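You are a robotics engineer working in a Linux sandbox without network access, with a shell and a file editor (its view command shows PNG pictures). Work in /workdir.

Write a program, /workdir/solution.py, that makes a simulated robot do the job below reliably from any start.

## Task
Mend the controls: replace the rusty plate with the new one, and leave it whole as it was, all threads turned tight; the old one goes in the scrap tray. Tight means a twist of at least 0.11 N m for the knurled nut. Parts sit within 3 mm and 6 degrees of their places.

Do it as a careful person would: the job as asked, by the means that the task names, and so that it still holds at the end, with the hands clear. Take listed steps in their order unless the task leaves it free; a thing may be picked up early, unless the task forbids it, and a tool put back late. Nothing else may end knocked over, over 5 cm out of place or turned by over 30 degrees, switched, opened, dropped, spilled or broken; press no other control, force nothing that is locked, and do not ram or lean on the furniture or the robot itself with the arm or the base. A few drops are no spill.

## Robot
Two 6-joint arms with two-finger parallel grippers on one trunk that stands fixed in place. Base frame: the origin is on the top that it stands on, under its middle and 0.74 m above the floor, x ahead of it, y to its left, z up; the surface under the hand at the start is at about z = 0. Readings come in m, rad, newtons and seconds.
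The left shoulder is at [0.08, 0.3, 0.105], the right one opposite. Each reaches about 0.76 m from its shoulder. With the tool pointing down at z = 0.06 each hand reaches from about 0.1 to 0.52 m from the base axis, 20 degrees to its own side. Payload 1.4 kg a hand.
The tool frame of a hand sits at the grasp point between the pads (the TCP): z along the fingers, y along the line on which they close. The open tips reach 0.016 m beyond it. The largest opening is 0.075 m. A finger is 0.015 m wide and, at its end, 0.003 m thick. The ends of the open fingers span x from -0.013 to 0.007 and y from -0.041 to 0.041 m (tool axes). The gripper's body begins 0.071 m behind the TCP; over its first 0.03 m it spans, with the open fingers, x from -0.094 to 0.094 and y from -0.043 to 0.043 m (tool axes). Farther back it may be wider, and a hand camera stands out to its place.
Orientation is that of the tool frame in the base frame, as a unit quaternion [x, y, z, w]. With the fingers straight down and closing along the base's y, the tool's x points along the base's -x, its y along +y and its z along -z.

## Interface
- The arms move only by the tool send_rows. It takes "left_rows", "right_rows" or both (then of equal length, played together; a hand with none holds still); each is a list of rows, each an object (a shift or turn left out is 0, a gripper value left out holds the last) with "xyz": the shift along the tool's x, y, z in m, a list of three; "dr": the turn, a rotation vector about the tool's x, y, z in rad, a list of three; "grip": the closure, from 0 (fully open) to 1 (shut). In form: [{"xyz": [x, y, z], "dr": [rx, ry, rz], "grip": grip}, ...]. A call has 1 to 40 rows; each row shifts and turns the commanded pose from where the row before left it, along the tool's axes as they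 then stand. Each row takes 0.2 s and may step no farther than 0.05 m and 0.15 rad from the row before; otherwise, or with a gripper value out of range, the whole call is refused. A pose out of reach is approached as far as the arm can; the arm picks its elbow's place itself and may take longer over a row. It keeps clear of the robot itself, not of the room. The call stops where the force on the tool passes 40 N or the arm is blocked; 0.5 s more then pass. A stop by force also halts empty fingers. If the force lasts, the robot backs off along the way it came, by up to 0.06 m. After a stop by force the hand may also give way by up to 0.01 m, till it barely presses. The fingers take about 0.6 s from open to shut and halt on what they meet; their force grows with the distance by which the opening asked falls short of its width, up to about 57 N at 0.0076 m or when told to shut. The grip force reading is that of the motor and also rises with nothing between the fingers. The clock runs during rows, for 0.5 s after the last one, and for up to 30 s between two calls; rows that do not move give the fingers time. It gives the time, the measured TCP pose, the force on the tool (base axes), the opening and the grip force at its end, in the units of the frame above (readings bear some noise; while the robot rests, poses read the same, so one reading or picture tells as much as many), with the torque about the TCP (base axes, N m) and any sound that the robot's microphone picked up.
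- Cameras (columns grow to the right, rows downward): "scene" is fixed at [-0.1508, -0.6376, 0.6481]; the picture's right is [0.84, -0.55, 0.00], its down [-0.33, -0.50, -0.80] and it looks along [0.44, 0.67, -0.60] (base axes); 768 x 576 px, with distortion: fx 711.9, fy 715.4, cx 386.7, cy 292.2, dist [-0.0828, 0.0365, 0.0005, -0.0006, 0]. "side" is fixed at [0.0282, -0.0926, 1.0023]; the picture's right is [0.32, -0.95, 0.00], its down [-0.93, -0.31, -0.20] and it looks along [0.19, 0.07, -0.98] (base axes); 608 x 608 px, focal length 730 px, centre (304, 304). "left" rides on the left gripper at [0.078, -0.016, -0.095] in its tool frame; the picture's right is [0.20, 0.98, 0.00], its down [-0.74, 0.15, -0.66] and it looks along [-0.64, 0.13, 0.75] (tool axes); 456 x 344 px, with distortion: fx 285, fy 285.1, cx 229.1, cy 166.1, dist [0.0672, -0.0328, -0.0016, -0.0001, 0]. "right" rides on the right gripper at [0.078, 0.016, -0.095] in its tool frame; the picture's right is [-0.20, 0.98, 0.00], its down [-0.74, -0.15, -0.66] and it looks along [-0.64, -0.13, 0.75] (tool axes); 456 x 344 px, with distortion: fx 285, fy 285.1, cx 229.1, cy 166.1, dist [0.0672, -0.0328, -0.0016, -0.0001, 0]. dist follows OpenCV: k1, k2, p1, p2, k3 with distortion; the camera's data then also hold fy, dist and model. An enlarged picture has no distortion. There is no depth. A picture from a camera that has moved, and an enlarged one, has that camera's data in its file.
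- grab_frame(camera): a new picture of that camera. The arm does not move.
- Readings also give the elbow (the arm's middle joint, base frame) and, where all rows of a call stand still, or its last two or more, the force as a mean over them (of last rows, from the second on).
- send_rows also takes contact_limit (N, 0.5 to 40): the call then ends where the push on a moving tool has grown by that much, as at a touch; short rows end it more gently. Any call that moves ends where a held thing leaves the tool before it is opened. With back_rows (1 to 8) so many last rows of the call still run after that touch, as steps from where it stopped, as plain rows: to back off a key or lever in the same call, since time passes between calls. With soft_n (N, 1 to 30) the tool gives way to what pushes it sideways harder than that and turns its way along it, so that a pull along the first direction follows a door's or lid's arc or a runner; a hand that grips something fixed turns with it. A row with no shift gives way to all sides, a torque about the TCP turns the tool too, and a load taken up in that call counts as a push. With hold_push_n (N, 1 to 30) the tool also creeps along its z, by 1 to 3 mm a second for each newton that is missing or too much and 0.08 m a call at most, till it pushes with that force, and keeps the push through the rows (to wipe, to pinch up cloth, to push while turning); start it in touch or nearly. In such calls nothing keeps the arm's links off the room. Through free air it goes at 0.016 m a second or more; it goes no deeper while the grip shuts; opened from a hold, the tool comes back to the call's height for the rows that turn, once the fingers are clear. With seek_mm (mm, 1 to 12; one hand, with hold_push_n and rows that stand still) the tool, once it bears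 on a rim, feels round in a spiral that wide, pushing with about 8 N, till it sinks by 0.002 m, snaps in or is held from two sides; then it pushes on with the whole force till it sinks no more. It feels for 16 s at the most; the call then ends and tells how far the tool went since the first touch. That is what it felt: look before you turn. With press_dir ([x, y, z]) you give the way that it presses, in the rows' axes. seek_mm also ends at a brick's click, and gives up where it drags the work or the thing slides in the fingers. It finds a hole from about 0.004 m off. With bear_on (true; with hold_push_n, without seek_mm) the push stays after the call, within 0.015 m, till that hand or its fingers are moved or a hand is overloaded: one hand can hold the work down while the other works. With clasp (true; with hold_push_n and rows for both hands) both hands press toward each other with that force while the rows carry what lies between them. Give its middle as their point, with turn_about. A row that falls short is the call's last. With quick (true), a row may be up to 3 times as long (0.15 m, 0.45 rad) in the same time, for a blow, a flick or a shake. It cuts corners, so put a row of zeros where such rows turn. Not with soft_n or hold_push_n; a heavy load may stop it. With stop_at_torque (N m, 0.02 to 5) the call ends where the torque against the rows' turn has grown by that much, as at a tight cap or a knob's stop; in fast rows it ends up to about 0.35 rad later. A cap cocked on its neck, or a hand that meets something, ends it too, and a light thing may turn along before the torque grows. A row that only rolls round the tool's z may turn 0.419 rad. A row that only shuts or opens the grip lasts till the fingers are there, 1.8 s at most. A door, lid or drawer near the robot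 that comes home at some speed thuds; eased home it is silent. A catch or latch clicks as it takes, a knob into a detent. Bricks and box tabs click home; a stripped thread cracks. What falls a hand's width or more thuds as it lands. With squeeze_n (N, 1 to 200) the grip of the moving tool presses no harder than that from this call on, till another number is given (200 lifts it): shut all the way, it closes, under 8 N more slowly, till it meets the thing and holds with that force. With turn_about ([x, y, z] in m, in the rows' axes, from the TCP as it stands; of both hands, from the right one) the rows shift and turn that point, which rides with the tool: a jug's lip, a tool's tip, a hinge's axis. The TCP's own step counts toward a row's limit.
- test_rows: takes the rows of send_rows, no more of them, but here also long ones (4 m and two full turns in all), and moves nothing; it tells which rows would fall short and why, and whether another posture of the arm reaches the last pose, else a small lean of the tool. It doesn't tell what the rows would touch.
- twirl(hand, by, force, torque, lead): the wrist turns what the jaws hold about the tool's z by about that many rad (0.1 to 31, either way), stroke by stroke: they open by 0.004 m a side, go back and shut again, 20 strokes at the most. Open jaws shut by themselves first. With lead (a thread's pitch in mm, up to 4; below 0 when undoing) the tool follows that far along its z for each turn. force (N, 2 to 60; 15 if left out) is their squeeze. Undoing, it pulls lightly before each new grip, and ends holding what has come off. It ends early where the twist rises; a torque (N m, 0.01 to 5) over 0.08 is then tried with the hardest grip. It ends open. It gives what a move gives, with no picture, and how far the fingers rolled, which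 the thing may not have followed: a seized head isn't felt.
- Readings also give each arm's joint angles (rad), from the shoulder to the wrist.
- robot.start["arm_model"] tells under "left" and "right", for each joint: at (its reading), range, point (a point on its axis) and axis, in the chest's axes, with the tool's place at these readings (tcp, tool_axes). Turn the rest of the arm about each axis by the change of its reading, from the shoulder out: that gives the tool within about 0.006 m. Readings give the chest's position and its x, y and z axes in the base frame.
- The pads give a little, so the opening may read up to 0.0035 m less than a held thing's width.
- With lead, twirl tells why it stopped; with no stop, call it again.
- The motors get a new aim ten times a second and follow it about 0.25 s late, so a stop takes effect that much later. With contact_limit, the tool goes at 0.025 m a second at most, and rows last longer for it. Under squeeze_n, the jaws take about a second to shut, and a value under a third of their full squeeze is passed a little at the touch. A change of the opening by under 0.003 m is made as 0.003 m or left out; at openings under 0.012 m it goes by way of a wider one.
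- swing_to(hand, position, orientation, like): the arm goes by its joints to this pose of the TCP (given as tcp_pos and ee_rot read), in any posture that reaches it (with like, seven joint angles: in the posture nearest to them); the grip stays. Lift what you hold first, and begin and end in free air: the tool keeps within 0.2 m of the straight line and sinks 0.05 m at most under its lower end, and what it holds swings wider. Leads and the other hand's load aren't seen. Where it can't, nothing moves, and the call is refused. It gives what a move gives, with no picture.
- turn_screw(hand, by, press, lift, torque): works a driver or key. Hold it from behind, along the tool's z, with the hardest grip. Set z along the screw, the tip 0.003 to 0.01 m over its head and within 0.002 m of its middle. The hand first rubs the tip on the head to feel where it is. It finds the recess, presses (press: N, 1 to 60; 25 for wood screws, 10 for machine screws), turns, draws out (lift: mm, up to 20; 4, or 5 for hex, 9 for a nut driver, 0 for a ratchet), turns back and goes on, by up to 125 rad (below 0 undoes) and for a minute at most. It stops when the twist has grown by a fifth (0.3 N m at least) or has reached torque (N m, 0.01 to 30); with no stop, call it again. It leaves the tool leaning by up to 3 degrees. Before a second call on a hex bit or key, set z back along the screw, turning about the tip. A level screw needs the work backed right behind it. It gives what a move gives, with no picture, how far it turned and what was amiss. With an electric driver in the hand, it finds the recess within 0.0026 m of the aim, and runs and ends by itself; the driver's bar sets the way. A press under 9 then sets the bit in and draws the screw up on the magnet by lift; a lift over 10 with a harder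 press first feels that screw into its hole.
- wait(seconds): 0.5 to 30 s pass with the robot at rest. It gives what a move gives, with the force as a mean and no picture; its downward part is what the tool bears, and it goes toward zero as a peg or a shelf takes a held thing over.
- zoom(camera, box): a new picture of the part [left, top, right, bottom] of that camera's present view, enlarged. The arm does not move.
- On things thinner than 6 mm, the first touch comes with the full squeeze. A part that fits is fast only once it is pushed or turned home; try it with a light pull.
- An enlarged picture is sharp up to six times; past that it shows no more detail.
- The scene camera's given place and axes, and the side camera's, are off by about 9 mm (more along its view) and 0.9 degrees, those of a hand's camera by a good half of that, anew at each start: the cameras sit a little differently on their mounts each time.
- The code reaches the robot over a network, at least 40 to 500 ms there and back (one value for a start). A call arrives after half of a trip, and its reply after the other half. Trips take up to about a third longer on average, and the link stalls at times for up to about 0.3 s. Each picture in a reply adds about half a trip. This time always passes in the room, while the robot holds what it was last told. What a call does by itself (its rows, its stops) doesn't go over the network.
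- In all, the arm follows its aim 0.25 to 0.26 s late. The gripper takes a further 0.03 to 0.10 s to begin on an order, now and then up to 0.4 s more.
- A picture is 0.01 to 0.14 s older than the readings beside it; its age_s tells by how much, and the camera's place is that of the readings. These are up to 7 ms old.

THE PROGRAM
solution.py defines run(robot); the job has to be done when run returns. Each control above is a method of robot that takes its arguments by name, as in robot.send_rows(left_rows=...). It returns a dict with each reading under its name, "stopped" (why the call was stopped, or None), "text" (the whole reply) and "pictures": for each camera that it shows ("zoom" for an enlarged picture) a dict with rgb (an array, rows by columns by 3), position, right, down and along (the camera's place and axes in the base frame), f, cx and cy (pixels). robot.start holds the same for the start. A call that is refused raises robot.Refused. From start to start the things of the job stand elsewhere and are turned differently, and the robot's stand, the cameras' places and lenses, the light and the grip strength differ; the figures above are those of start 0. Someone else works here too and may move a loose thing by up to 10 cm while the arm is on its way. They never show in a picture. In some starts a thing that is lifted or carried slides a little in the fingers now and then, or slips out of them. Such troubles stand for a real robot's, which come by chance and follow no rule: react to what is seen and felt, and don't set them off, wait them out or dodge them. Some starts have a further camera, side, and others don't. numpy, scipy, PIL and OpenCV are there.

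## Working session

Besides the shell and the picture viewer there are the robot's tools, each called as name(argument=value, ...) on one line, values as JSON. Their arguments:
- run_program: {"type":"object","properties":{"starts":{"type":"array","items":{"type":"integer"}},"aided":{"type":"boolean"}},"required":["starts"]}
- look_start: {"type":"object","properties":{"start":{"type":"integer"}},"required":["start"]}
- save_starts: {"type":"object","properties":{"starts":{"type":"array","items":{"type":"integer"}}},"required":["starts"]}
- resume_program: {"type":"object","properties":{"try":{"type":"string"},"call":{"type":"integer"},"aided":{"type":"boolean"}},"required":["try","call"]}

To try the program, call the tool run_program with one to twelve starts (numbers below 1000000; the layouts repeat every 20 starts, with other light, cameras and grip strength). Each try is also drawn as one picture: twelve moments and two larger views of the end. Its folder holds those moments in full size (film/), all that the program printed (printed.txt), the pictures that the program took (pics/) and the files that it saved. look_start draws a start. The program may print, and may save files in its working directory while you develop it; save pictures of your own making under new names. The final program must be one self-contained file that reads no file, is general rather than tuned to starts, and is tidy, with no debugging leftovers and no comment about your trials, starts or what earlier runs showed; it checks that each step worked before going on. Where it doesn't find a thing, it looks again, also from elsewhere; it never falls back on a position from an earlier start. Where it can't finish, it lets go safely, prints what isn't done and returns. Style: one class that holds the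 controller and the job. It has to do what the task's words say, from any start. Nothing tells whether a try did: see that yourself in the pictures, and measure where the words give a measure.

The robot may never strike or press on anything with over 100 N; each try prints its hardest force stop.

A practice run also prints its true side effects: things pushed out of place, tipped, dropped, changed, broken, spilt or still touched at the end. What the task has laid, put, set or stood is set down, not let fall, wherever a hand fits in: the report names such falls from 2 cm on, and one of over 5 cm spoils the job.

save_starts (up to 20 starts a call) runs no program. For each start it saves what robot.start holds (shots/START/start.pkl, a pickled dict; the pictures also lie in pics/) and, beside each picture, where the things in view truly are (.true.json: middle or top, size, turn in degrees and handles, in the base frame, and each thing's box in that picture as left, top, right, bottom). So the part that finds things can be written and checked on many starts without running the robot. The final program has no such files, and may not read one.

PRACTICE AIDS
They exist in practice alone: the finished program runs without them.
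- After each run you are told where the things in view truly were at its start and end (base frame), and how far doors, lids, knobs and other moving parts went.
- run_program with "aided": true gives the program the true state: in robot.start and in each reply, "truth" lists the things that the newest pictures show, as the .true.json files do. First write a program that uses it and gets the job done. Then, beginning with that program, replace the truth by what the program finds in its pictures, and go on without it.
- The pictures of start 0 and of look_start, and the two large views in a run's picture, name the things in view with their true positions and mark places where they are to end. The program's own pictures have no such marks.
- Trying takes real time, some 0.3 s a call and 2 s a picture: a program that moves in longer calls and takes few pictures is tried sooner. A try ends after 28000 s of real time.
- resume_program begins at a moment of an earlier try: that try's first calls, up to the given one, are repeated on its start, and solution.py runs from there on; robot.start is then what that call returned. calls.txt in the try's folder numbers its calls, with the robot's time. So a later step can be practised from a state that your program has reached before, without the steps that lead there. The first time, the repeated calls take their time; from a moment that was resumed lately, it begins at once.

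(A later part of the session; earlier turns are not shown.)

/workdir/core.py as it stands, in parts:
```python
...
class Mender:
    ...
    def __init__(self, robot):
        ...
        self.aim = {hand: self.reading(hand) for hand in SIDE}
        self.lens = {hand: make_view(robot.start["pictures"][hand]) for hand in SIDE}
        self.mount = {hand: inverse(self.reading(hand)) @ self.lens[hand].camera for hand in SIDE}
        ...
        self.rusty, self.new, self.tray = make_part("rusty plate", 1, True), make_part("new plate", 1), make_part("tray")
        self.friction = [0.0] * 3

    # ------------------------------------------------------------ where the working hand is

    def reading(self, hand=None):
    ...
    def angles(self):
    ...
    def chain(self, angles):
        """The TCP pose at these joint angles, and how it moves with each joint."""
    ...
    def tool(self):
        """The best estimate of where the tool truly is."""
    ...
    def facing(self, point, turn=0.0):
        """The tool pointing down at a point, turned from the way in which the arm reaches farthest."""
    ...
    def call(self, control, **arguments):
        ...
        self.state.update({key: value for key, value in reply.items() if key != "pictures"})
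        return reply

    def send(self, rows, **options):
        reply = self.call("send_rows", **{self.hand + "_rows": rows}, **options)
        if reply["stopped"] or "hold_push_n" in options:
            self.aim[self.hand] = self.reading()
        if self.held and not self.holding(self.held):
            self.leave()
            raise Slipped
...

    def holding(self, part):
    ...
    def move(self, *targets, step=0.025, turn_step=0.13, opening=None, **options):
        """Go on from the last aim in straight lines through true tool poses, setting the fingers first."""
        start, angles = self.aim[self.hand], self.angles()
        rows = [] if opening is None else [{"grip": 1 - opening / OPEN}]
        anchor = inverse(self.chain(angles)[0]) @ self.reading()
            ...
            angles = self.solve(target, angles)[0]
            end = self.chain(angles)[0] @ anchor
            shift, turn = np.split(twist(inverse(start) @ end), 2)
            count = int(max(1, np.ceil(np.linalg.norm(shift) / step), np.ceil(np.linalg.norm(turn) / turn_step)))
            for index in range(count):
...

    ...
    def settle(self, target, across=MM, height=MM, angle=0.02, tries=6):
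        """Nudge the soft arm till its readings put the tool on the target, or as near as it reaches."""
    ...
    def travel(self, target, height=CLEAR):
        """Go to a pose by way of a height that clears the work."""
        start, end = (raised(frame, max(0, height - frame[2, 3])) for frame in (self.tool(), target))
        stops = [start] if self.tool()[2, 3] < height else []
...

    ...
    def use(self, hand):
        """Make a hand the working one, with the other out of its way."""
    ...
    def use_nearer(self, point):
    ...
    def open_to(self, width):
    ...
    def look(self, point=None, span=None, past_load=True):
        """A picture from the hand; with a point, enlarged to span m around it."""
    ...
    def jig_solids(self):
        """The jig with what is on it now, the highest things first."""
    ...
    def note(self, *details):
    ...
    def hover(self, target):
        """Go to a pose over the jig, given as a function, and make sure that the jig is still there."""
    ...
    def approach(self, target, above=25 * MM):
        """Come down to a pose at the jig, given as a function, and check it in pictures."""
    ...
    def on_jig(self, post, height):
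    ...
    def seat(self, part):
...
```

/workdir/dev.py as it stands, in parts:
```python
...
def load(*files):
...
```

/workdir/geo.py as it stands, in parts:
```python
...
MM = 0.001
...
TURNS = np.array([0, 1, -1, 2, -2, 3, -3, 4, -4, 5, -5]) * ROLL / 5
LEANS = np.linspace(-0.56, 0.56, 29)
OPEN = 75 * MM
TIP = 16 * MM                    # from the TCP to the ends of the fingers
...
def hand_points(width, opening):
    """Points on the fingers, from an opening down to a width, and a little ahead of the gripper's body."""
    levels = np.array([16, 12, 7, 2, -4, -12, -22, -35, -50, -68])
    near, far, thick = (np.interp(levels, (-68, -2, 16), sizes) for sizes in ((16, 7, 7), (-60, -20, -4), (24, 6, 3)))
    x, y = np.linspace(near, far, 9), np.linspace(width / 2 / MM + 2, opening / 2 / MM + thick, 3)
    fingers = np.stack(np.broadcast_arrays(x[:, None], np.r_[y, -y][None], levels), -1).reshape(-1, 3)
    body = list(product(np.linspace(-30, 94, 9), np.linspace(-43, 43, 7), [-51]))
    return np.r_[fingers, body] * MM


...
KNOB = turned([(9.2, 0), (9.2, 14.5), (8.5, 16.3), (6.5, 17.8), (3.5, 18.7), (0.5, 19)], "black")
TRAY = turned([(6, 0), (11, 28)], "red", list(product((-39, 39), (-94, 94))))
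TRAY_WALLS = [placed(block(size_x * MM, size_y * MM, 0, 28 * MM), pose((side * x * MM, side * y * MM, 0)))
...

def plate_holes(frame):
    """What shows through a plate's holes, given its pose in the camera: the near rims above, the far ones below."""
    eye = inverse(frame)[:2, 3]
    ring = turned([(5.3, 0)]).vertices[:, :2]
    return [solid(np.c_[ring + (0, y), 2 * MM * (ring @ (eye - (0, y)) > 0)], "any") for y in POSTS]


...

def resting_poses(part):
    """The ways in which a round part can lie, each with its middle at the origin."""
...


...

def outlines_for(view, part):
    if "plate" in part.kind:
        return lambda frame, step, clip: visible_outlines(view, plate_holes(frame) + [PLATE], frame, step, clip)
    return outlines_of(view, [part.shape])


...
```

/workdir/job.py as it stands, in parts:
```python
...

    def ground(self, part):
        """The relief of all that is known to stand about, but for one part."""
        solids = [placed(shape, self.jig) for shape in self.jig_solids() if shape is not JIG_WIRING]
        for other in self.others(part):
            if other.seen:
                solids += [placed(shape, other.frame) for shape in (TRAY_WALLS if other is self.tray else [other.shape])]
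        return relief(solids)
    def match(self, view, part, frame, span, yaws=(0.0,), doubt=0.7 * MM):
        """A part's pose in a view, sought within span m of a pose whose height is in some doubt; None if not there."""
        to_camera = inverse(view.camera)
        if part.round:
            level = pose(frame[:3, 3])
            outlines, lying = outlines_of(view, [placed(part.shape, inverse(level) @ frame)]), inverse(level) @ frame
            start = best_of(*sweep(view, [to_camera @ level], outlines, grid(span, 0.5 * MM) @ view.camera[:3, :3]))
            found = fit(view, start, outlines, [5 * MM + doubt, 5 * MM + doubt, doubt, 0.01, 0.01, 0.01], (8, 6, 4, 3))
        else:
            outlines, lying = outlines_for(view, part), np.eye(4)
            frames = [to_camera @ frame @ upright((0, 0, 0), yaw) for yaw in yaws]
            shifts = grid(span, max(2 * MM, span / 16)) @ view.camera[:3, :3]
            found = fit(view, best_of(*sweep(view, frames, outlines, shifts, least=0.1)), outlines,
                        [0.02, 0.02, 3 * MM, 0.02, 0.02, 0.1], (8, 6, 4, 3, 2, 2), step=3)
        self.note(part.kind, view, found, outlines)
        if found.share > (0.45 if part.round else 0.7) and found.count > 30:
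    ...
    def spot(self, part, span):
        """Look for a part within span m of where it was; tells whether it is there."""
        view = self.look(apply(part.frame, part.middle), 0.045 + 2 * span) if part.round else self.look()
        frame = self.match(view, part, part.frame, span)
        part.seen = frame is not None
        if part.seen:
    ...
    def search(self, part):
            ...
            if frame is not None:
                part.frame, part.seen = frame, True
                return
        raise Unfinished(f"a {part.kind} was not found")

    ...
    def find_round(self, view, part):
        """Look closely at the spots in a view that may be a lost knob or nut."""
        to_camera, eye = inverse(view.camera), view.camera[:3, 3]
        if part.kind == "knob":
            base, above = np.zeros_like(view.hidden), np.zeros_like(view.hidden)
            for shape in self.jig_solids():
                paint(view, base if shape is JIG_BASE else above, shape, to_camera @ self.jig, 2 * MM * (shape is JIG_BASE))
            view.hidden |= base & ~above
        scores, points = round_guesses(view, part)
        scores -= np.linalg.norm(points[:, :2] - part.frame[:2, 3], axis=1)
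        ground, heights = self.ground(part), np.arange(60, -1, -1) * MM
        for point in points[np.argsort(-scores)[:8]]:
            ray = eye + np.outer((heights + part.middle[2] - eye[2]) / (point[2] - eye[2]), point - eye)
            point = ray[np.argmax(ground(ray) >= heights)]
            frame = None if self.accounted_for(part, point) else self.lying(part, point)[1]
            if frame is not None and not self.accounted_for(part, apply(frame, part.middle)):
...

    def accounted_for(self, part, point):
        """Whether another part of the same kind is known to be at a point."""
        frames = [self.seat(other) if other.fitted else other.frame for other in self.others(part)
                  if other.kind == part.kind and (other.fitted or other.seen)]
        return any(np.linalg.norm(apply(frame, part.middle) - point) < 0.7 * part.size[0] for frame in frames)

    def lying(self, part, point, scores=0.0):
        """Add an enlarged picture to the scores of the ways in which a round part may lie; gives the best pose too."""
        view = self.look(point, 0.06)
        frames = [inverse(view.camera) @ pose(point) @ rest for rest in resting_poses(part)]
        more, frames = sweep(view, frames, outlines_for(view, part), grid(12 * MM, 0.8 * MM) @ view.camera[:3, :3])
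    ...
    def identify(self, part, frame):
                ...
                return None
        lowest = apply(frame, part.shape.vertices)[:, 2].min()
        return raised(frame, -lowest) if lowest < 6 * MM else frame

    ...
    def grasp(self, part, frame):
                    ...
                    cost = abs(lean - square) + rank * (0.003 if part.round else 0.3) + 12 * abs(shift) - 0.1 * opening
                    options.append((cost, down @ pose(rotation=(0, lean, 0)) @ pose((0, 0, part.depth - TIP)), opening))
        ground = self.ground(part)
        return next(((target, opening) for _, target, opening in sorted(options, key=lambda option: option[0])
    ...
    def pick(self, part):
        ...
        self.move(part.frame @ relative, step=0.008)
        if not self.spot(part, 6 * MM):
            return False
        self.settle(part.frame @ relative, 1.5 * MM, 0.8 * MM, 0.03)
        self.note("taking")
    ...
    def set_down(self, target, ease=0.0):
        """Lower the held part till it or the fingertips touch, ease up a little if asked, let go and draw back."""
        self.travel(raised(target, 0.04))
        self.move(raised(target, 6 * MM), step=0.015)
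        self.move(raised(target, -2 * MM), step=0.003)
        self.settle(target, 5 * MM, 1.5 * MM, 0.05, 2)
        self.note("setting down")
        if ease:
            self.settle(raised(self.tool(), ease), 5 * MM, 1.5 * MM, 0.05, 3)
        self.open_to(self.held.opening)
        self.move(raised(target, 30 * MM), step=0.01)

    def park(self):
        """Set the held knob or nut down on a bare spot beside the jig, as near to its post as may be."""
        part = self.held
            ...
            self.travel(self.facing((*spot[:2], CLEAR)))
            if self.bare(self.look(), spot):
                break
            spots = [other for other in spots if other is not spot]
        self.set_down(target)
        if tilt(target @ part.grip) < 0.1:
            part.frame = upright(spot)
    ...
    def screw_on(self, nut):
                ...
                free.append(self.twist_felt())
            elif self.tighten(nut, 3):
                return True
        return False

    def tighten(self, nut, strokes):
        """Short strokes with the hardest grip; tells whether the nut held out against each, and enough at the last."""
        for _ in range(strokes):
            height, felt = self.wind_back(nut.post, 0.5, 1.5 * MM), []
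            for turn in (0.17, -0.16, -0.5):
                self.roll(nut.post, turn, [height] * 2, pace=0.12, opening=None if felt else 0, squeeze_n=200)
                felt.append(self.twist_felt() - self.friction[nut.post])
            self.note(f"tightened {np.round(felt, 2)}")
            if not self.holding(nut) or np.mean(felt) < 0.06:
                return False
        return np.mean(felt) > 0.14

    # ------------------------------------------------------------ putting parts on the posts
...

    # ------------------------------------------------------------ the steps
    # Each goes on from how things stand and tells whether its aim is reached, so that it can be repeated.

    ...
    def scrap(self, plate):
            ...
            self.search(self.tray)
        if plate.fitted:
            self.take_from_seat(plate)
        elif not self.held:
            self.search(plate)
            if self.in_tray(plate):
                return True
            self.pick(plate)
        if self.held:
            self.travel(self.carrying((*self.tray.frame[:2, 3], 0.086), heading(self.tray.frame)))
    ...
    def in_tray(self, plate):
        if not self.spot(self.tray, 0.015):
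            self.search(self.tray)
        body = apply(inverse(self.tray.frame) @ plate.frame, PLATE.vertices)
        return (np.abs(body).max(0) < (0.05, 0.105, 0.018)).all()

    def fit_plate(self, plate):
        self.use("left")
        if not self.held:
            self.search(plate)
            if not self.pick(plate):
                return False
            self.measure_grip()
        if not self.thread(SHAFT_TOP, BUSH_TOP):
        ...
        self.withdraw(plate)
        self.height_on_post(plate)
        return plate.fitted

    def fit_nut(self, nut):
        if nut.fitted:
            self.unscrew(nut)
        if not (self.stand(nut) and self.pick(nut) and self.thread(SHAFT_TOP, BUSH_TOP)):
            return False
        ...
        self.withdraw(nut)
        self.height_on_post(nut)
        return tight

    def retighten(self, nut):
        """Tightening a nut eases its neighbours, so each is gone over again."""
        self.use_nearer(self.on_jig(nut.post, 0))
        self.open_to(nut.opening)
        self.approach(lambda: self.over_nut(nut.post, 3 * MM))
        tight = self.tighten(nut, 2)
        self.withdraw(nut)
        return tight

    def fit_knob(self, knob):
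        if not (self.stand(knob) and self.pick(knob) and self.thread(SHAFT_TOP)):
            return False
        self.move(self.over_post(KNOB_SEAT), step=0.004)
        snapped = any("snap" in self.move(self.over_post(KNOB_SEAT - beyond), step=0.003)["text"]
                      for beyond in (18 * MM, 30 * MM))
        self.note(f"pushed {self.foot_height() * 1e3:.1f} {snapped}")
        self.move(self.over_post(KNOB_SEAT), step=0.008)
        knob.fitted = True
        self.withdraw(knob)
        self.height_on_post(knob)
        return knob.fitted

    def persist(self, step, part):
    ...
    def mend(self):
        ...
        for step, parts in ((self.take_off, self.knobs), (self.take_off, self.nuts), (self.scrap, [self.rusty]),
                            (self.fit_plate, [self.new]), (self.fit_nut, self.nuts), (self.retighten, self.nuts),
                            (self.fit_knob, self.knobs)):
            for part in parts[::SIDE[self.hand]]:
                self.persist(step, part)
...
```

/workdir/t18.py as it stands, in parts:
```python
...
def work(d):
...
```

View /workdir/v/a.png

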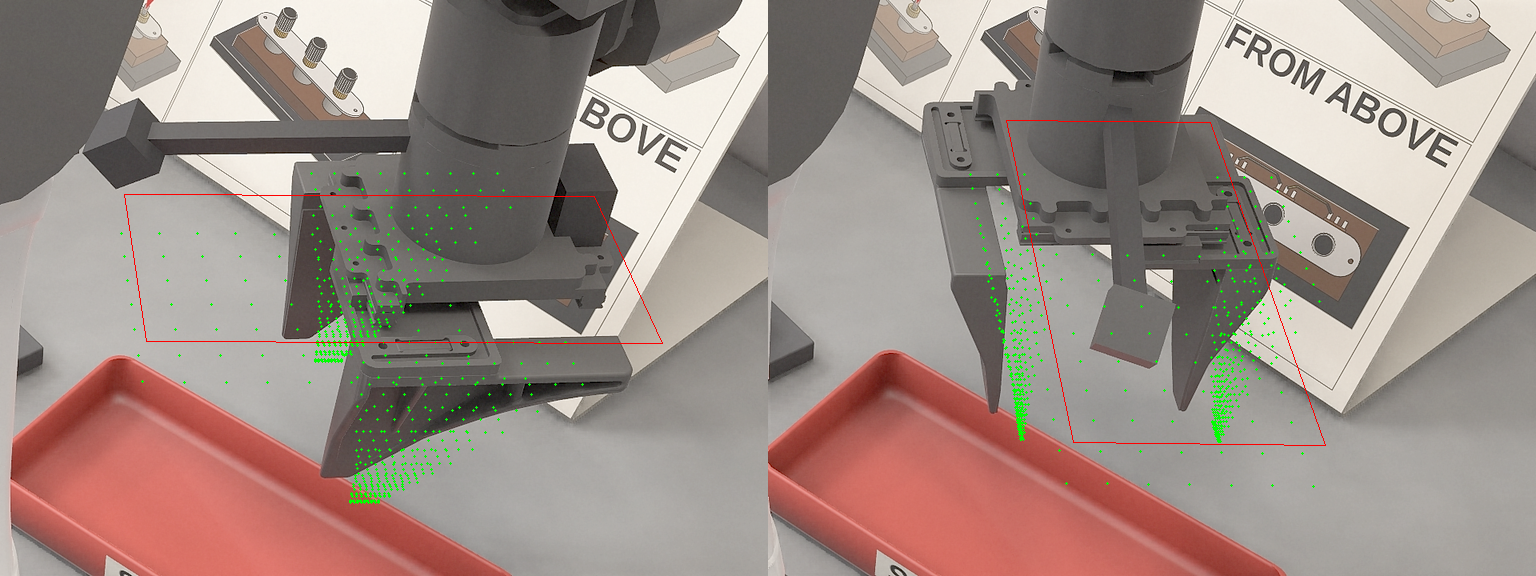

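```bash
cd /workdir && sed -n '/\[524\] INJ/,/\[598\] started/p' runs/027_start2/log.txt | grep -v "fit jig\|CHECKP\|stops so far\|settled" | sed 's/sigma \[[^]]*\]//' | cut -c1-150 | head -40; echo; sed -n '/\[567\] FOUND/,/\[587\] AGAIN/p' runs/027_start5/log.txt | grep "fit " | cut -c1-150; ls runs/027_start5/ov | grep -i "rusty" | head -5
```

```text
[524] INJECTED nut L t 994 tcp [  0.4 -47.7  68.1] lean [-0.7  1.4] yaw -52.4 F [-0.8, -0.9, 0.8] Tz -0.02 w 23.7 0.2
[529] down 51 [0. 0.] foot 51.9 L t 1000 tcp [  0.3 -48.5  67.2] lean [-1.   1.4] yaw -52.6 F [1.9, -3.2, 5.0] Tz 0.02 w 14.5 31.9
[530] circled foot 51.8 L t 1007 tcp [  0.4 -48.5  67.1] lean [-1.   1.7] yaw -52.8 F [1.0, -2.2, 4.7] Tz 0.03 w 14.5 32.1
[533] down 51 [0. 0.] foot 52.2 L t 1011 tcp [  0.8 -48.7  67.5] lean [-1.   1.4] yaw -52.6 F [2.2, -4.1, 3.8] Tz 0.03 w 14.5 32.5
[534] circled foot 52.2 L t 1018 tcp [  0.8 -48.4  67.5] lean [-1.  1.] yaw -52.3 F [0.9, -3.5, 3.5] Tz 0.01 w 14.5 32.3
[540] down 51 [1.5 0. ] foot 54.3 L t 1025 tcp [  2.5 -49.   69.6] lean [-0.7  0.6] yaw -52.3 F [3.2, -4.5, 9.5] Tz 0.06 w 14.5 32.2
[541] circled foot 54.3 L t 1033 tcp [  2.2 -49.   69.7] lean [-0.   0.6] yaw -52.2 F [2.7, -3.5, 7.7] Tz 0.0 w 14.5 33.1
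[547] down 51 [-1.5  0. ] foot 53.8 L t 1040 tcp [  0.9 -49.3  69.1] lean [-0.4  0.6] yaw -52.7 F [-2.4, 1.4, 8.2] Tz 0.05 w 14.5 32.8
[548] circled foot 51.3 L t 1048 tcp [ -1.2 -48.9  66.6] lean [-0.8  1.2] yaw -53.2 F [0.7, -0.8, 8.2] Tz 0.01 w 14.5 32.2
[554] down 51 [0.  1.5] foot 51.5 L t 1054 tcp [  0.7 -47.5  66.8] lean [-0.9  0.9] yaw -52.3 F [2.0, -3.7, 5.9] Tz -0.04 w 14.5 32.6
[555] circled foot 51.5 L t 1062 tcp [  0.4 -47.8  66.8] lean [-1.1  0.8] yaw -51.9 F [3.9, -5.8, 7.3] Tz 0.02 w 14.5 32.5
[561] down 51 [ 0.  -1.5] foot 51.6 L t 1069 tcp [  0.2 -48.9  66.9] lean [-0.5  0.9] yaw -52.7 F [1.5, -2.0, 5.5] Tz 0.01 w 14.5 32.5
[562] circled foot 51.9 L t 1077 tcp [ -0.2 -49.5  67.2] lean [-0.9  0.9] yaw -52.8 F [2.1, -3.0, 3.8] Tz 0.0 w 14.5 32.5
[563] AGAIN fit_nut 0 L t 1079 tcp [  3.1 -50.7  82.9] lean [-0.5  0.6] yaw -52.7 F [-2.8, 3.7, -3.5] Tz 0.0 w 14.5 32.6
   [564] fit held share 0.97 n 68  at [  2.07 -50.    66.58]
[566] bare: shown 1.00 odd 0.000 light -0.06 L t 1081 tcp [-73.2 -51.8  92.6] lean [ 1.  -0.9] yaw -64.1 F [2.5, -4.4, 1.2] Tz 0.03 w 14.5 32.6
[571] setting down L t 1088 tcp [-73.6 -54.1  18.5] lean [ 0.9 -1.8] yaw -63.9 F [-0.1, -0.4, 5.9] Tz 0.04 w 14.5 32.4
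   [572] STOPPED send_rows: stopped in row 1 (left hand): the force on the tool passed its limit at 40 N (the readings are from after the stop); the c
   [574] fit nut share 0.94 n 72  at [-72.65 -55.41   0.41]
   [577] fit nut share 0.91 n 74  at [-71.69 -55.55   0.45]
   [579] fit nut share 0.92 n 97  at [-72.28 -55.1    0.59]
[580] taking L t 1098 tcp [-72.5 -55.6  17. ] lean [ 0.  -0.1] yaw -63.5 F [-0.4, 0.3, -0.1] Tz 0.05 w 29.7 0.1
[581] took L t 1100 tcp [-74.2 -55.5  16.4] lean [-0.1 -0.4] yaw -63.7 F [-2.9, 5.5, 0.1] Tz -0.05 w 14.5 32.7
   [585] fit held share 1.00 n 70  at [ -2.74 -49.05  72.87]
[589] down 63 [0. 0.] foot 59.0 L t 1110 tcp [  1.5 -47.6  74.4] lean [-0.9  0.8] yaw -52.3 F [0.7, 0.2, 1.0] Tz 0.03 w 14.5 33.0
[592] down 51 [0. 0.] foot 51.2 L t 1113 tcp [  1.1 -48.3  66.5] lean [-0.8  0.8] yaw -52.4 F [1.7, -2.9, 5.2] Tz -0.01 w 14.5 33.2
[593] circled foot 51.4 L t 1121 tcp [  0.5 -48.7  66.8] lean [-0.3  1.1] yaw -52.7 F [4.4, -6.0, 4.9] Tz -0.03 w 14.5 32.8
[596] down 51 [0. 0.] foot 51.3 L t 1124 tcp [  1.1 -49.1  66.6] lean [-0.4  1. ] yaw -52.7 F [1.0, -0.3, 3.1] Tz -0.03 w 14.5 32.4
[597] circled foot 48.7 L t 1132 tcp [  0.3 -48.5  64.1] lean [-1.1  1.3] yaw -52.3 F [2.3, -3.0, 1.8] Tz 0.0 w 14.5 32.1
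[598] started L t 1136 tcp [  0.8 -49.   63.6] lean [-0.  0.] yaw -160.5 F [2.3, -4.3, 3.9] Tz 0.06 w 14.5 32.6

   [568] fit tray share 0.00 n 0 sigma [31.62 31.62 31.62] at [ -53.39 -289.06    0.  ]
   [570] fit tray share 0.62 n 146 sigma [0.19 0.19 0.27] at [ -33.93 -276.03    1.25]
   [572] fit tray share 0.99 n 152 sigma [0.34 0.36 0.56] at [ -30.64 -276.14    0.58]
   [575] fit rusty plate share 0.43 n 91 sigma [0.24 0.56 0.85] at [ 9.56 10.29 41.21]
   [579] fit rusty plate share 0.88 n 166 sigma [0.35 0.2  0.76] at [ 0.32 -0.36 42.98]
   [580] fit tray share 0.00 n 0 sigma [31.62 31.62 31.62] at [ -46.49 -290.25   -0.  ]
   [582] fit tray share 0.69 n 165 sigma [0.18 0.17 0.19] at [ -30.52 -275.79    0.29]
   [584] fit tray share 0.99 n 157 sigma [0.4  0.41 0.64] at [ -30.02 -276.53    0.28]
   [587] fit rusty plate share 0.45 n 96 sigma [0.3  0.73 0.96] at [ 8.94  6.7  41.93]
0567_rusty.jpg
0575_rusty.jpg
0579_rusty.jpg
0587_rusty.jpg
0603_rusty.jpg
```

```bash
cd /workdir && ls runs/027_start0/lk | sed -n '35,100p' | tr '\n' ' '; python3 - <<'EOF'
import pickle,cv2,numpy as np
ims=[]
for n in (173,185,195,213,216,219):
    d=pickle.load(open('runs/027_start0/lk/%04d.pkl'%n,'rb'));im=cv2.imdecode(d['pic']['rgb'],1)[...,::-1]
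    ims.append(cv2.resize(im,(456,344)))
cv2.imwrite('v/a.png',np.vstack([np.hstack(ims[:3]),np.hstack(ims[3:])]))
EOF
```

```text
0106.pkl 0110.pkl 0111.pkl 0113.pkl 0115.pkl 0118.pkl 0123.pkl 0132.pkl 0134.pkl 0143.pkl 0144.pkl 0146.pkl 0148.pkl 0151.pkl 0155.pkl 0160.pkl 0162.pkl 0173.pkl 0174.pkl 0175.pkl 0176.pkl 0177.pkl 0178.pkl 0180.pkl 0181.pkl 0182.pkl 0183.pkl 0185.pkl 0186.pkl 0187.pkl 0188.pkl 0189.pkl 0190.pkl 0191.pkl 0192.pkl 0193.pkl 0195.pkl 0196.pkl 0197.pkl 0198.pkl 0199.pkl 0200.pkl 0201.pkl 0202.pkl 0203.pkl 0205.pkl 0206.pkl 0207.pkl 0208.pkl 0209.pkl 0210.pkl 0211.pkl 0213.pkl 0214.pkl 0216.pkl 0218.pkl 0219.pkl 0220.pkl 0221.pkl 0222.pkl 0223.pkl 0226.pkl 0228.pkl 0230.pkl 0232.pkl 0234.pkl 
```

View /workdir/v/a.png

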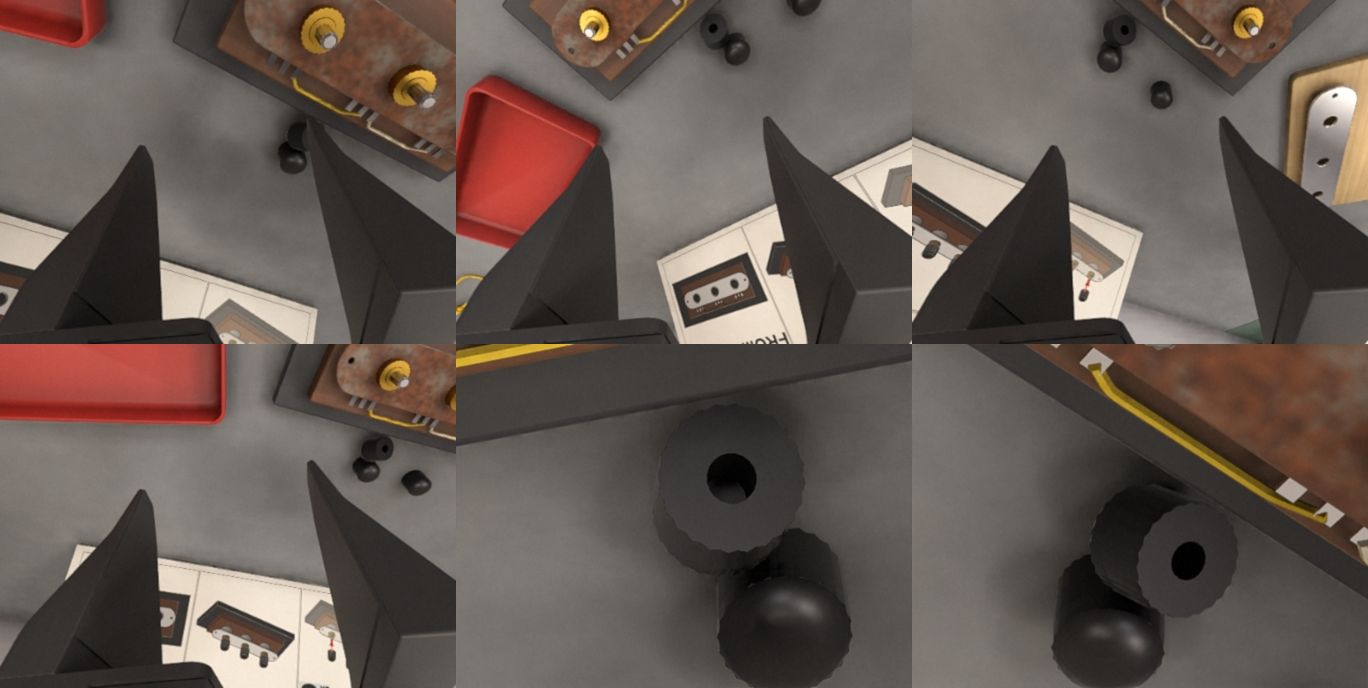

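```bash
cd /workdir && cp geo.py geo_v3.py && cp core.py core_v3.py && cp job.py job_v3.py && python3 - <<'EOF'
def sub(name,pairs):
    s=open(name).read()
    for old,new in pairs:
        assert s.count(old)==1,(name,s.count(old),old)
        s=s.replace(old,new)
    open(name,'w').write(s)

sub('geo.py',[
('LEANS = np.linspace(-0.56, 0.56, 29)\n','LEANS = np.linspace(-0.76, 0.76, 39)\nTRIM = np.r_[[20 * MM] * 3, [0.12] * 3]    # how far a command may lead the soft arm to bring it home\n'),
('''    """Points on the fingers, from an opening down to a width, and a little ahead of the gripper's body."""
    levels = np.array([16, 12, 7, 2, -4, -12, -22, -35, -50, -68])
    near, far, thick = (np.interp(levels, (-68, -2, 16), sizes) for sizes in ((16, 7, 7), (-60, -20, -4), (24, 6, 3)))
    x, y = np.linspace(near, far, 9), np.linspace(width / 2 / MM + 2, opening / 2 / MM + thick, 3)
    fingers = np.stack(np.broadcast_arrays(x[:, None], np.r_[y, -y][None], levels), -1).reshape(-1, 3)
    body = list(product(np.linspace(-30, 94, 9), np.linspace(-43, 43, 7), [-51]))
''','''    """Points on the fingers, from an opening down to a width, and a little ahead of the gripper's body."""
    levels = np.array([16, 12, 7, 2, -4, -12, -22, -33, -45, -56])
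    near, far, thick = (np.interp(levels, (-56, -45, -2, 16), sizes)
                        for sizes in ((15, 13, 7, 6.6), (-94, -60, -20, -4.1), (24, 19, 6, 3)))
    x, y = np.linspace(near, far, 12), np.linspace(width / 2 / MM + 2, opening / 2 / MM + thick, 3)
    fingers = np.stack(np.broadcast_arrays(x[:, None], np.r_[y, -y][None], levels), -1).reshape(-1, 3)
    body = list(product(np.linspace(-94, 94, 25), np.linspace(-43, 43, 11), [-62]))
'''),
('''TRAY = turned(''','''BORE = turned([(3, 0)], "dark")
TRAY = turned('''),
('''def plate_holes(frame):
    """What shows through a plate's holes, given its pose in the camera: the near rims above, the far ones below."""
    eye = inverse(frame)[:2, 3]
    ring = turned([(5.3, 0)]).vertices[:, :2]
    return [solid(np.c_[ring + (0, y), 2 * MM * (ring @ (eye - (0, y)) > 0)], "any") for y in POSTS]
''','''def holes(part, frame):
    """What shows of a part's holes, given its pose in the camera; of a plate's, near rims above and far ones below."""
    eye = inverse(frame)[:3, 3]
    if part.shape is PLATE:
        ring = turned([(5.3, 0)]).vertices[:, :2]
        return [solid(np.c_[ring + (0, y), 2 * MM * (ring @ (eye[:2] - (0, y)) > 0)], "any") for y in POSTS]
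    return [BORE] if part.shape is KNOB and eye[2] < -0.25 * np.linalg.norm(eye) else []
'''),
('''    if part.shape is PLATE:''','''    if "plate" in part.kind:'''),
('''if part.shape is KNOB and eye''','''if part.kind == "knob" and eye'''),
('''def outlines_for(view, part):
    if "plate" in part.kind:
        return lambda frame, step, clip: visible_outlines(view, plate_holes(frame) + [PLATE], frame, step, clip)
    return outlines_of(view, [part.shape])
''','''def outlines_for(view, part, lying=np.eye(4)):
    """The outlines of a part, which has the pose lying in the frame that they are asked for."""
    return lambda frame, step, clip: visible_outlines(view, holes(part, frame @ lying) + [part.shape],
                                                      frame @ lying, step, clip)
'''),
('''def resting_poses(part):''','''def flipped(part, frame):
    """The pose of a part that is turned over about its middle."""
    return frame @ pose(part.middle, (0, np.pi, 0)) @ pose(-part.middle)


def resting_poses(part):'''),
])

sub('core.py',[
('''        self.lens = {''','''        self.trim = {hand: np.zeros(6) for hand in SIDE}
        self.lens = {'''),
('''        self.friction = [0.0] * 3
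''','''        self.friction = [0.0] * 3
        self.snaps = 0
'''),
('''        return reply

    def send(self, rows, **options):
        reply = self.call("send_rows", **{self.hand + "_rows": rows}, **options)
        if reply["stopped"] or "hold_push_n" in options:
            self.aim[self.hand] = self.reading()
''','''        self.snaps += "snap" in reply["text"]
        return reply

    def send(self, rows, **options):
        reply = self.call("send_rows", **{self.hand + "_rows": rows}, **options)
        if reply["stopped"]:
            self.aim[self.hand], self.trim[self.hand] = self.reading(), np.zeros(6)
'''),
('''        start, angles = self.aim[self.hand], self.angles()
''','''        start, trim, angles = self.aim[self.hand], self.trim[self.hand], self.angles()
'''),
('''            end = self.chain(angles)[0] @ anchor
''','''            end = self.chain(angles)[0] @ anchor
            end = pose(end[:3, 3] + trim[:3], trim[3:]) @ pose(rotation=end[:3, :3])
'''),
('''            self.aim[self.hand] = self.reading()
            self.move(target)
''','''            self.trim[self.hand] = np.clip(gap(self.reading(), self.aim[self.hand]), -TRIM, TRIM)
            self.move(target)
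'''),
('''        """Go to a pose by way of a height that clears the work."""
''','''        """Go to a pose by way of a height that clears the work; of the trim only that against sag is kept."""
        self.trim[self.hand] = np.clip(self.trim[self.hand], 0, (0, 0, 0.01, 0, 0, 0))
'''),
])

sub('job.py',[
('''    def ground(self, part):
        """The relief of all that is known to stand about, but for one part."""
        solids = [placed(shape, self.jig) for shape in self.jig_solids() if shape is not JIG_WIRING]
        for other in self.others(part):
            if other.seen:
''','''    def ground(self, part, small=True):
        """The relief of all that is known to stand about, but for one part, with or without loose small ones."""
        solids = [placed(shape, self.jig) for shape in self.jig_solids() if shape is not JIG_WIRING]
        for other in self.others(part):
            if other.seen and (small or not other.round):
'''),
('''        to_camera = inverse(view.camera)
        if part.round:
            level = pose(frame[:3, 3])
            outlines, lying = outlines_of(view, [placed(part.shape, inverse(level) @ frame)]), inverse(level) @ frame
            start = best_of(*sweep(view, [to_camera @ level], outlines, grid(span, 0.5 * MM) @ view.camera[:3, :3]))
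            found = fit(view, start, outlines, [5 * MM + doubt, 5 * MM + doubt, doubt, 0.01, 0.01, 0.01], (8, 6, 4, 3))
        else:
            outlines, lying = outlines_for(view, part), np.eye(4)
            frames = [to_camera @ frame @ upright((0, 0, 0), yaw) for yaw in yaws]
            shifts = grid(span, max(2 * MM, span / 16)) @ view.camera[:3, :3]
            found = fit(view, best_of(*sweep(view, frames, outlines, shifts, least=0.1)), outlines,
                        [0.02, 0.02, 3 * MM, 0.02, 0.02, 0.1], (8, 6, 4, 3, 2, 2), step=3)
''','''        lying = pose(rotation=frame[:3, :3]) if part.round else np.eye(4)
        outlines, expected = outlines_for(view, part, lying), inverse(view.camera) @ frame @ inverse(lying)
        if part.round:
            start = best_of(*sweep(view, [expected], outlines, grid(span, 0.5 * MM) @ view.camera[:3, :3]))
            found = fit(view, start, outlines, [5 * MM + doubt, 5 * MM + doubt, doubt, 0.01, 0.01, 0.01], (8, 6, 4, 3))
        else:
            frames = [expected @ upright((0, 0, 0), yaw) for yaw in yaws]
            shifts = grid(span, max(2 * MM, span / 16)) @ view.camera[:3, :3]
            fits = [fit(view, start, outlines, [0.02, 0.02, 3 * MM, 0.02, 0.02, 0.1], (8, 6, 4, 3, 2, 2), step=3)
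                    for start in (expected, best_of(*sweep(view, frames, outlines, shifts, least=0.1)))]
            found = max(fits, key=lambda found: found.count)
'''),
('''        view = self.look(apply(part.frame, part.middle), 0.045 + 2 * span) if part.round else self.look()
        frame = self.match(view, part, part.frame, span)
''','''        view = self.look(apply(part.frame, part.middle), 0.045 + 2 * span) if part.round else self.look()
        frame = self.match(self.without_alike(view, part), part, part.frame, span)
'''),
('''                part.frame, part.seen = frame, True
                return
''','''                part.frame, part.seen = frame, True
                return
'''),
('''        to_camera, eye = inverse(view.camera), view.camera[:3, 3]
        if part.kind == "knob":
            base, above = np.zeros_like(view.hidden), np.zeros_like(view.hidden)
            for shape in self.jig_solids():
                paint(view, base if shape is JIG_BASE else above, shape, to_camera @ self.jig, 2 * MM * (shape is JIG_BASE))
            view.hidden |= base & ~above
        scores, points = round_guesses(view, part)
        scores -= np.linalg.norm(points[:, :2] - part.frame[:2, 3], axis=1)
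        ground, heights = self.ground(part), np.arange(60, -1, -1) * MM
        for point in points[np.argsort(-scores)[:8]]:
''','''        to_camera, eye = inverse(view.camera), view.camera[:3, 3]
        if part.kind == "knob":
            base, above = np.zeros_like(view.hidden), np.zeros_like(view.hidden)
            paint(view, base, JIG_BASE, to_camera @ self.jig, 2 * MM)
            for shape in self.jig_solids()[:-1]:
                paint(view, above, shape, to_camera @ self.jig, 0)
            view.hidden |= base & ~above
        scores, points = round_guesses(self.without_alike(view, part), part)
        scores -= np.linalg.norm(points[:, :2] - part.frame[:2, 3], axis=1)
        points = points[np.argsort(-scores)]
        ground, heights = self.ground(part, small=False), np.arange(60, -1, -1) * MM
        for point in points[points[:, 0] < self.jig[0, 3] + 0.215][:5]:
'''),
('''    def accounted_for(self, part, point):
        """Whether another part of the same kind is known to be at a point."""
        frames = [self.seat(other) if other.fitted else other.frame for other in self.others(part)
                  if other.kind == part.kind and (other.fitted or other.seen)]
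        return any(np.linalg.norm(apply(frame, part.middle) - point) < 0.7 * part.size[0] for frame in frames)
''','''    def alike(self, part):
        """The poses that the other parts of a kind are known to have."""
        return [self.seat(other) if other.fitted else other.frame for other in self.others(part)
                if other.kind == part.kind and (other.fitted or other.seen)]

    def without_alike(self, view, part):
        for frame in self.alike(part):
            paint(view, view.hidden, part.shape, inverse(view.camera) @ frame, MM)
        return view

    def accounted_for(self, part, point):
        return any(np.linalg.norm(apply(frame, part.middle) - point) < 0.7 * part.size[0] for frame in self.alike(part))
'''),
('''        view = self.look(point, 0.06)
''','''        view = self.without_alike(self.look(point, 0.06), part)
'''),
('''        lowest = apply(frame, part.shape.vertices)[:, 2].min()
''','''        if part.kind == "nut" and frame[:3, 2] @ part.frame[:3, 2] < 0:    # its two faces look the same
            frame = flipped(part, frame)
        lowest = apply(frame, part.shape.vertices)[:, 2].min()
'''),
('''                    options.append((cost, down @ pose(rotation=(0, lean, 0)) @ pose((0, 0, part.depth - TIP)), opening))
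''','''                    lowest = (np.interp(lean, (-0.4, 0, 0.4), (6.6 * MM, 0, -4.1 * MM)), 0, TIP)
                    target = raised(down, -part.depth) @ pose(rotation=(0, lean, 0)) @ inverse(pose(lowest))
                    options.append((cost, target, opening))
'''),
('''        if not self.spot(part, 6 * MM):
            return False
        self.settle''','''        self.spot(part, 6 * MM)
        self.settle'''),
('''        """Lower the held part till it or the fingertips touch, ease up a little if asked, let go and draw back."""
''','''        """Lower the held part till it or the fingertips touch, ease up a little if asked, let go and draw back.

        Tells whether it did; where something is in the way, it keeps hold.
        """
'''),
('''        self.settle(target, 5 * MM, 1.5 * MM, 0.05, 2)
        self.note("setting down")
''','''        if self.tool()[2, 3] < target[2, 3] + 0.012:
            self.settle(target, 5 * MM, 1.5 * MM, 0.05, 2)
        self.note("setting down")
        if self.tool()[2, 3] > target[2, 3] + 0.008:
            self.move(raised(target, 0.04), step=0.01)
            return False
'''),
('''        self.move(raised(target, 30 * MM), step=0.01)

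''','''        self.move(raised(target, 30 * MM), step=0.01)
        return True

'''),
('''            if self.bare(self.look(), spot):
                break
            spots = [other for other in spots if other is not spot]
        self.set_down(target)
''','''            if self.bare(self.look(), spot) and self.set_down(target):
                break
            spots = [other for other in spots if other is not spot]
'''),
('''    def tighten(self, nut, strokes):
        """Short strokes with the hardest grip; tells whether the nut held out against each, and enough at the last."""
        for _ in range(strokes):
            height, felt = self.wind_back(nut.post, 0.5, 1.5 * MM), []
            for turn in (0.17, -0.16, -0.5):
                self.roll(nut.post, turn, [height] * 2, pace=0.12, opening=None if felt else 0, squeeze_n=200)
                felt.append(self.twist_felt() - self.friction[nut.post])
            self.note(f"tightened {np.round(felt, 2)}")
            if not self.holding(nut) or np.mean(felt) < 0.06:
                return False
        return np.mean(felt) > 0.14
''','''    def wrench(self, nut):
        """A short stroke with the hardest grip; gives the twist with which the nut held out against it."""
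        height, felt = self.wind_back(nut.post, 0.5, 1.5 * MM), []
        for turn in (0.17, -0.16, -0.5):
            self.roll(nut.post, turn, [height] * 2, pace=0.12, opening=None if felt else 0, squeeze_n=200)
            felt.append(self.twist_felt() - self.friction[nut.post])
        self.note(f"tightened {np.round(felt, 2)}")
        return np.mean(felt) * self.holding(nut)
'''),
('''            elif self.tighten(nut, 3):
''','''            elif self.wrench(nut) > TIGHT / 2 and self.wrench(nut) > TIGHT:
'''),
('''        if not self.spot(self.tray, 0.015):
            self.search(self.tray)
        body = apply(inverse(self.tray.frame)''','''        body = apply(inverse(self.tray.frame)'''),
('''        if plate.fitted:
            self.take_from_seat(plate)
        elif not self.held:
            self.search(plate)
            if self.in_tray(plate):
                return True
            self.pick(plate)
''','''        if not (plate.fitted or self.held):
            self.search(plate)
            if self.in_tray(plate):
                return True
            plate.fitted = self.on_seat(plate)
        if not self.held:
            (self.take_from_seat if plate.fitted else self.pick)(plate)
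'''),
('''    def fit_plate(self, plate):
        self.use("left")
        if not self.held:
            self.search(plate)
            if not self.pick(plate):
                return False
''','''    def on_seat(self, plate):
        body = apply(inverse(self.seat(plate)) @ plate.frame, PLATE.vertices)
        return (np.abs(body).max(0) < (0.021, 0.084, 0.008)).all()

    def fit_plate(self, plate):
        self.use("left")
        if not self.held:
            self.search(plate)
            if not self.pick(plate):
                return False
'''),
('''        self.height_on_post(plate)
        return plate.fitted
''','''        plate.fitted = self.is_home(plate)
        return plate.fitted
'''),
('''        if nut.fitted:
            self.unscrew(nut)
        if not (self.stand(nut)''','''        """The thread takes one way up only, so a nut that would not tighten is taken off and turned over."""
        if nut.fitted:
            self.unscrew(nut)
            if self.held:
                nut.grip = flipped(nut, nut.grip)
        if not (self.stand(nut)'''),
('''        self.height_on_post(nut)
''',''),
('''        """Tightening a nut eases its neighbours, so each is gone over again."""
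        self.use_nearer(self.on_jig(nut.post, 0))
        self.open_to(nut.opening)
        self.approach(lambda: self.over_nut(nut.post, 3 * MM))
        tight = self.tighten(nut, 2)
        self.withdraw(nut)
        return tight
''','''        """Tightening a nut eases the others, so those are gone over again whenever one has given."""
        self.use_nearer(self.on_jig(nut.post, 0))
        self.open_to(nut.opening)
        self.approach(lambda: self.over_nut(nut.post, 3 * MM))
        first, second = self.wrench(nut), self.wrench(nut)
        self.withdraw(nut)
        if first < TIGHT:
            self.unproven.update(range(3))
        if second > TIGHT:
            self.unproven.discard(nut.post)
        return second > TIGHT
'''),
('''        if not (self.stand(knob) and self.pick(knob) and self.thread(SHAFT_TOP)):
            return False
        self.move(self.over_post(KNOB_SEAT), step=0.004)
        snapped = any("snap" in self.move(self.over_post(KNOB_SEAT - beyond), step=0.003)["text"]
                      for beyond in (18 * MM, 30 * MM))
        self.note(f"pushed {self.foot_height() * 1e3:.1f} {snapped}")
        self.move(self.over_post(KNOB_SEAT), step=0.008)
        knob.fitted = True
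        self.withdraw(knob)
        self.height_on_post(knob)
        return knob.fitted
''','''        """A knob is home when it has been heard to snap and is seen on its seat; else it is taken off again."""
        if knob.fitted:
            self.take_from_seat(knob)
        snaps = self.snaps
        if not (self.stand(knob) and self.pick(knob) and self.thread(SHAFT_TOP)):
            return False
        self.move(self.over_post(KNOB_SEAT), step=0.004)
        for beyond in (18 * MM, 30 * MM, 42 * MM):
            self.move(self.over_post(KNOB_SEAT - beyond), step=0.003)
            if self.snaps > snaps:
                break
        self.note(f"pushed {self.foot_height() * 1e3:.1f} {self.snaps > snaps}")
        self.move(self.over_post(KNOB_SEAT), step=0.008)
        knob.fitted = True
        self.withdraw(knob)
        return self.is_home(knob) and self.snaps > snaps
'''),
('''    # ------------------------------------------------------------ the steps
''','''    def is_home(self, part):
        """Whether a part is seen on its seat, from here or else from one of two other sides."""
        for turn in (-0.8, 0.8, None):
            height = self.height_on_post(part)
            if height is not None and abs(height) < 4 * MM:
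                return True
            if turn:
                self.hover(lambda: self.facing(self.on_jig(part.post, CLEAR + 0.01), turn))
        return False

    # ------------------------------------------------------------ the steps
'''),
('''                            (self.fit_plate, [self.new]), (self.fit_nut, self.nuts), (self.retighten, self.nuts),
                            (self.fit_knob, self.knobs)):
''','''                            (self.fit_plate, [self.new]), (self.fit_nut, self.nuts), (self.retighten, self.nuts),
                            (self.fit_knob, self.knobs)):
'''),
])
EOF
```

```text
(no output)
```

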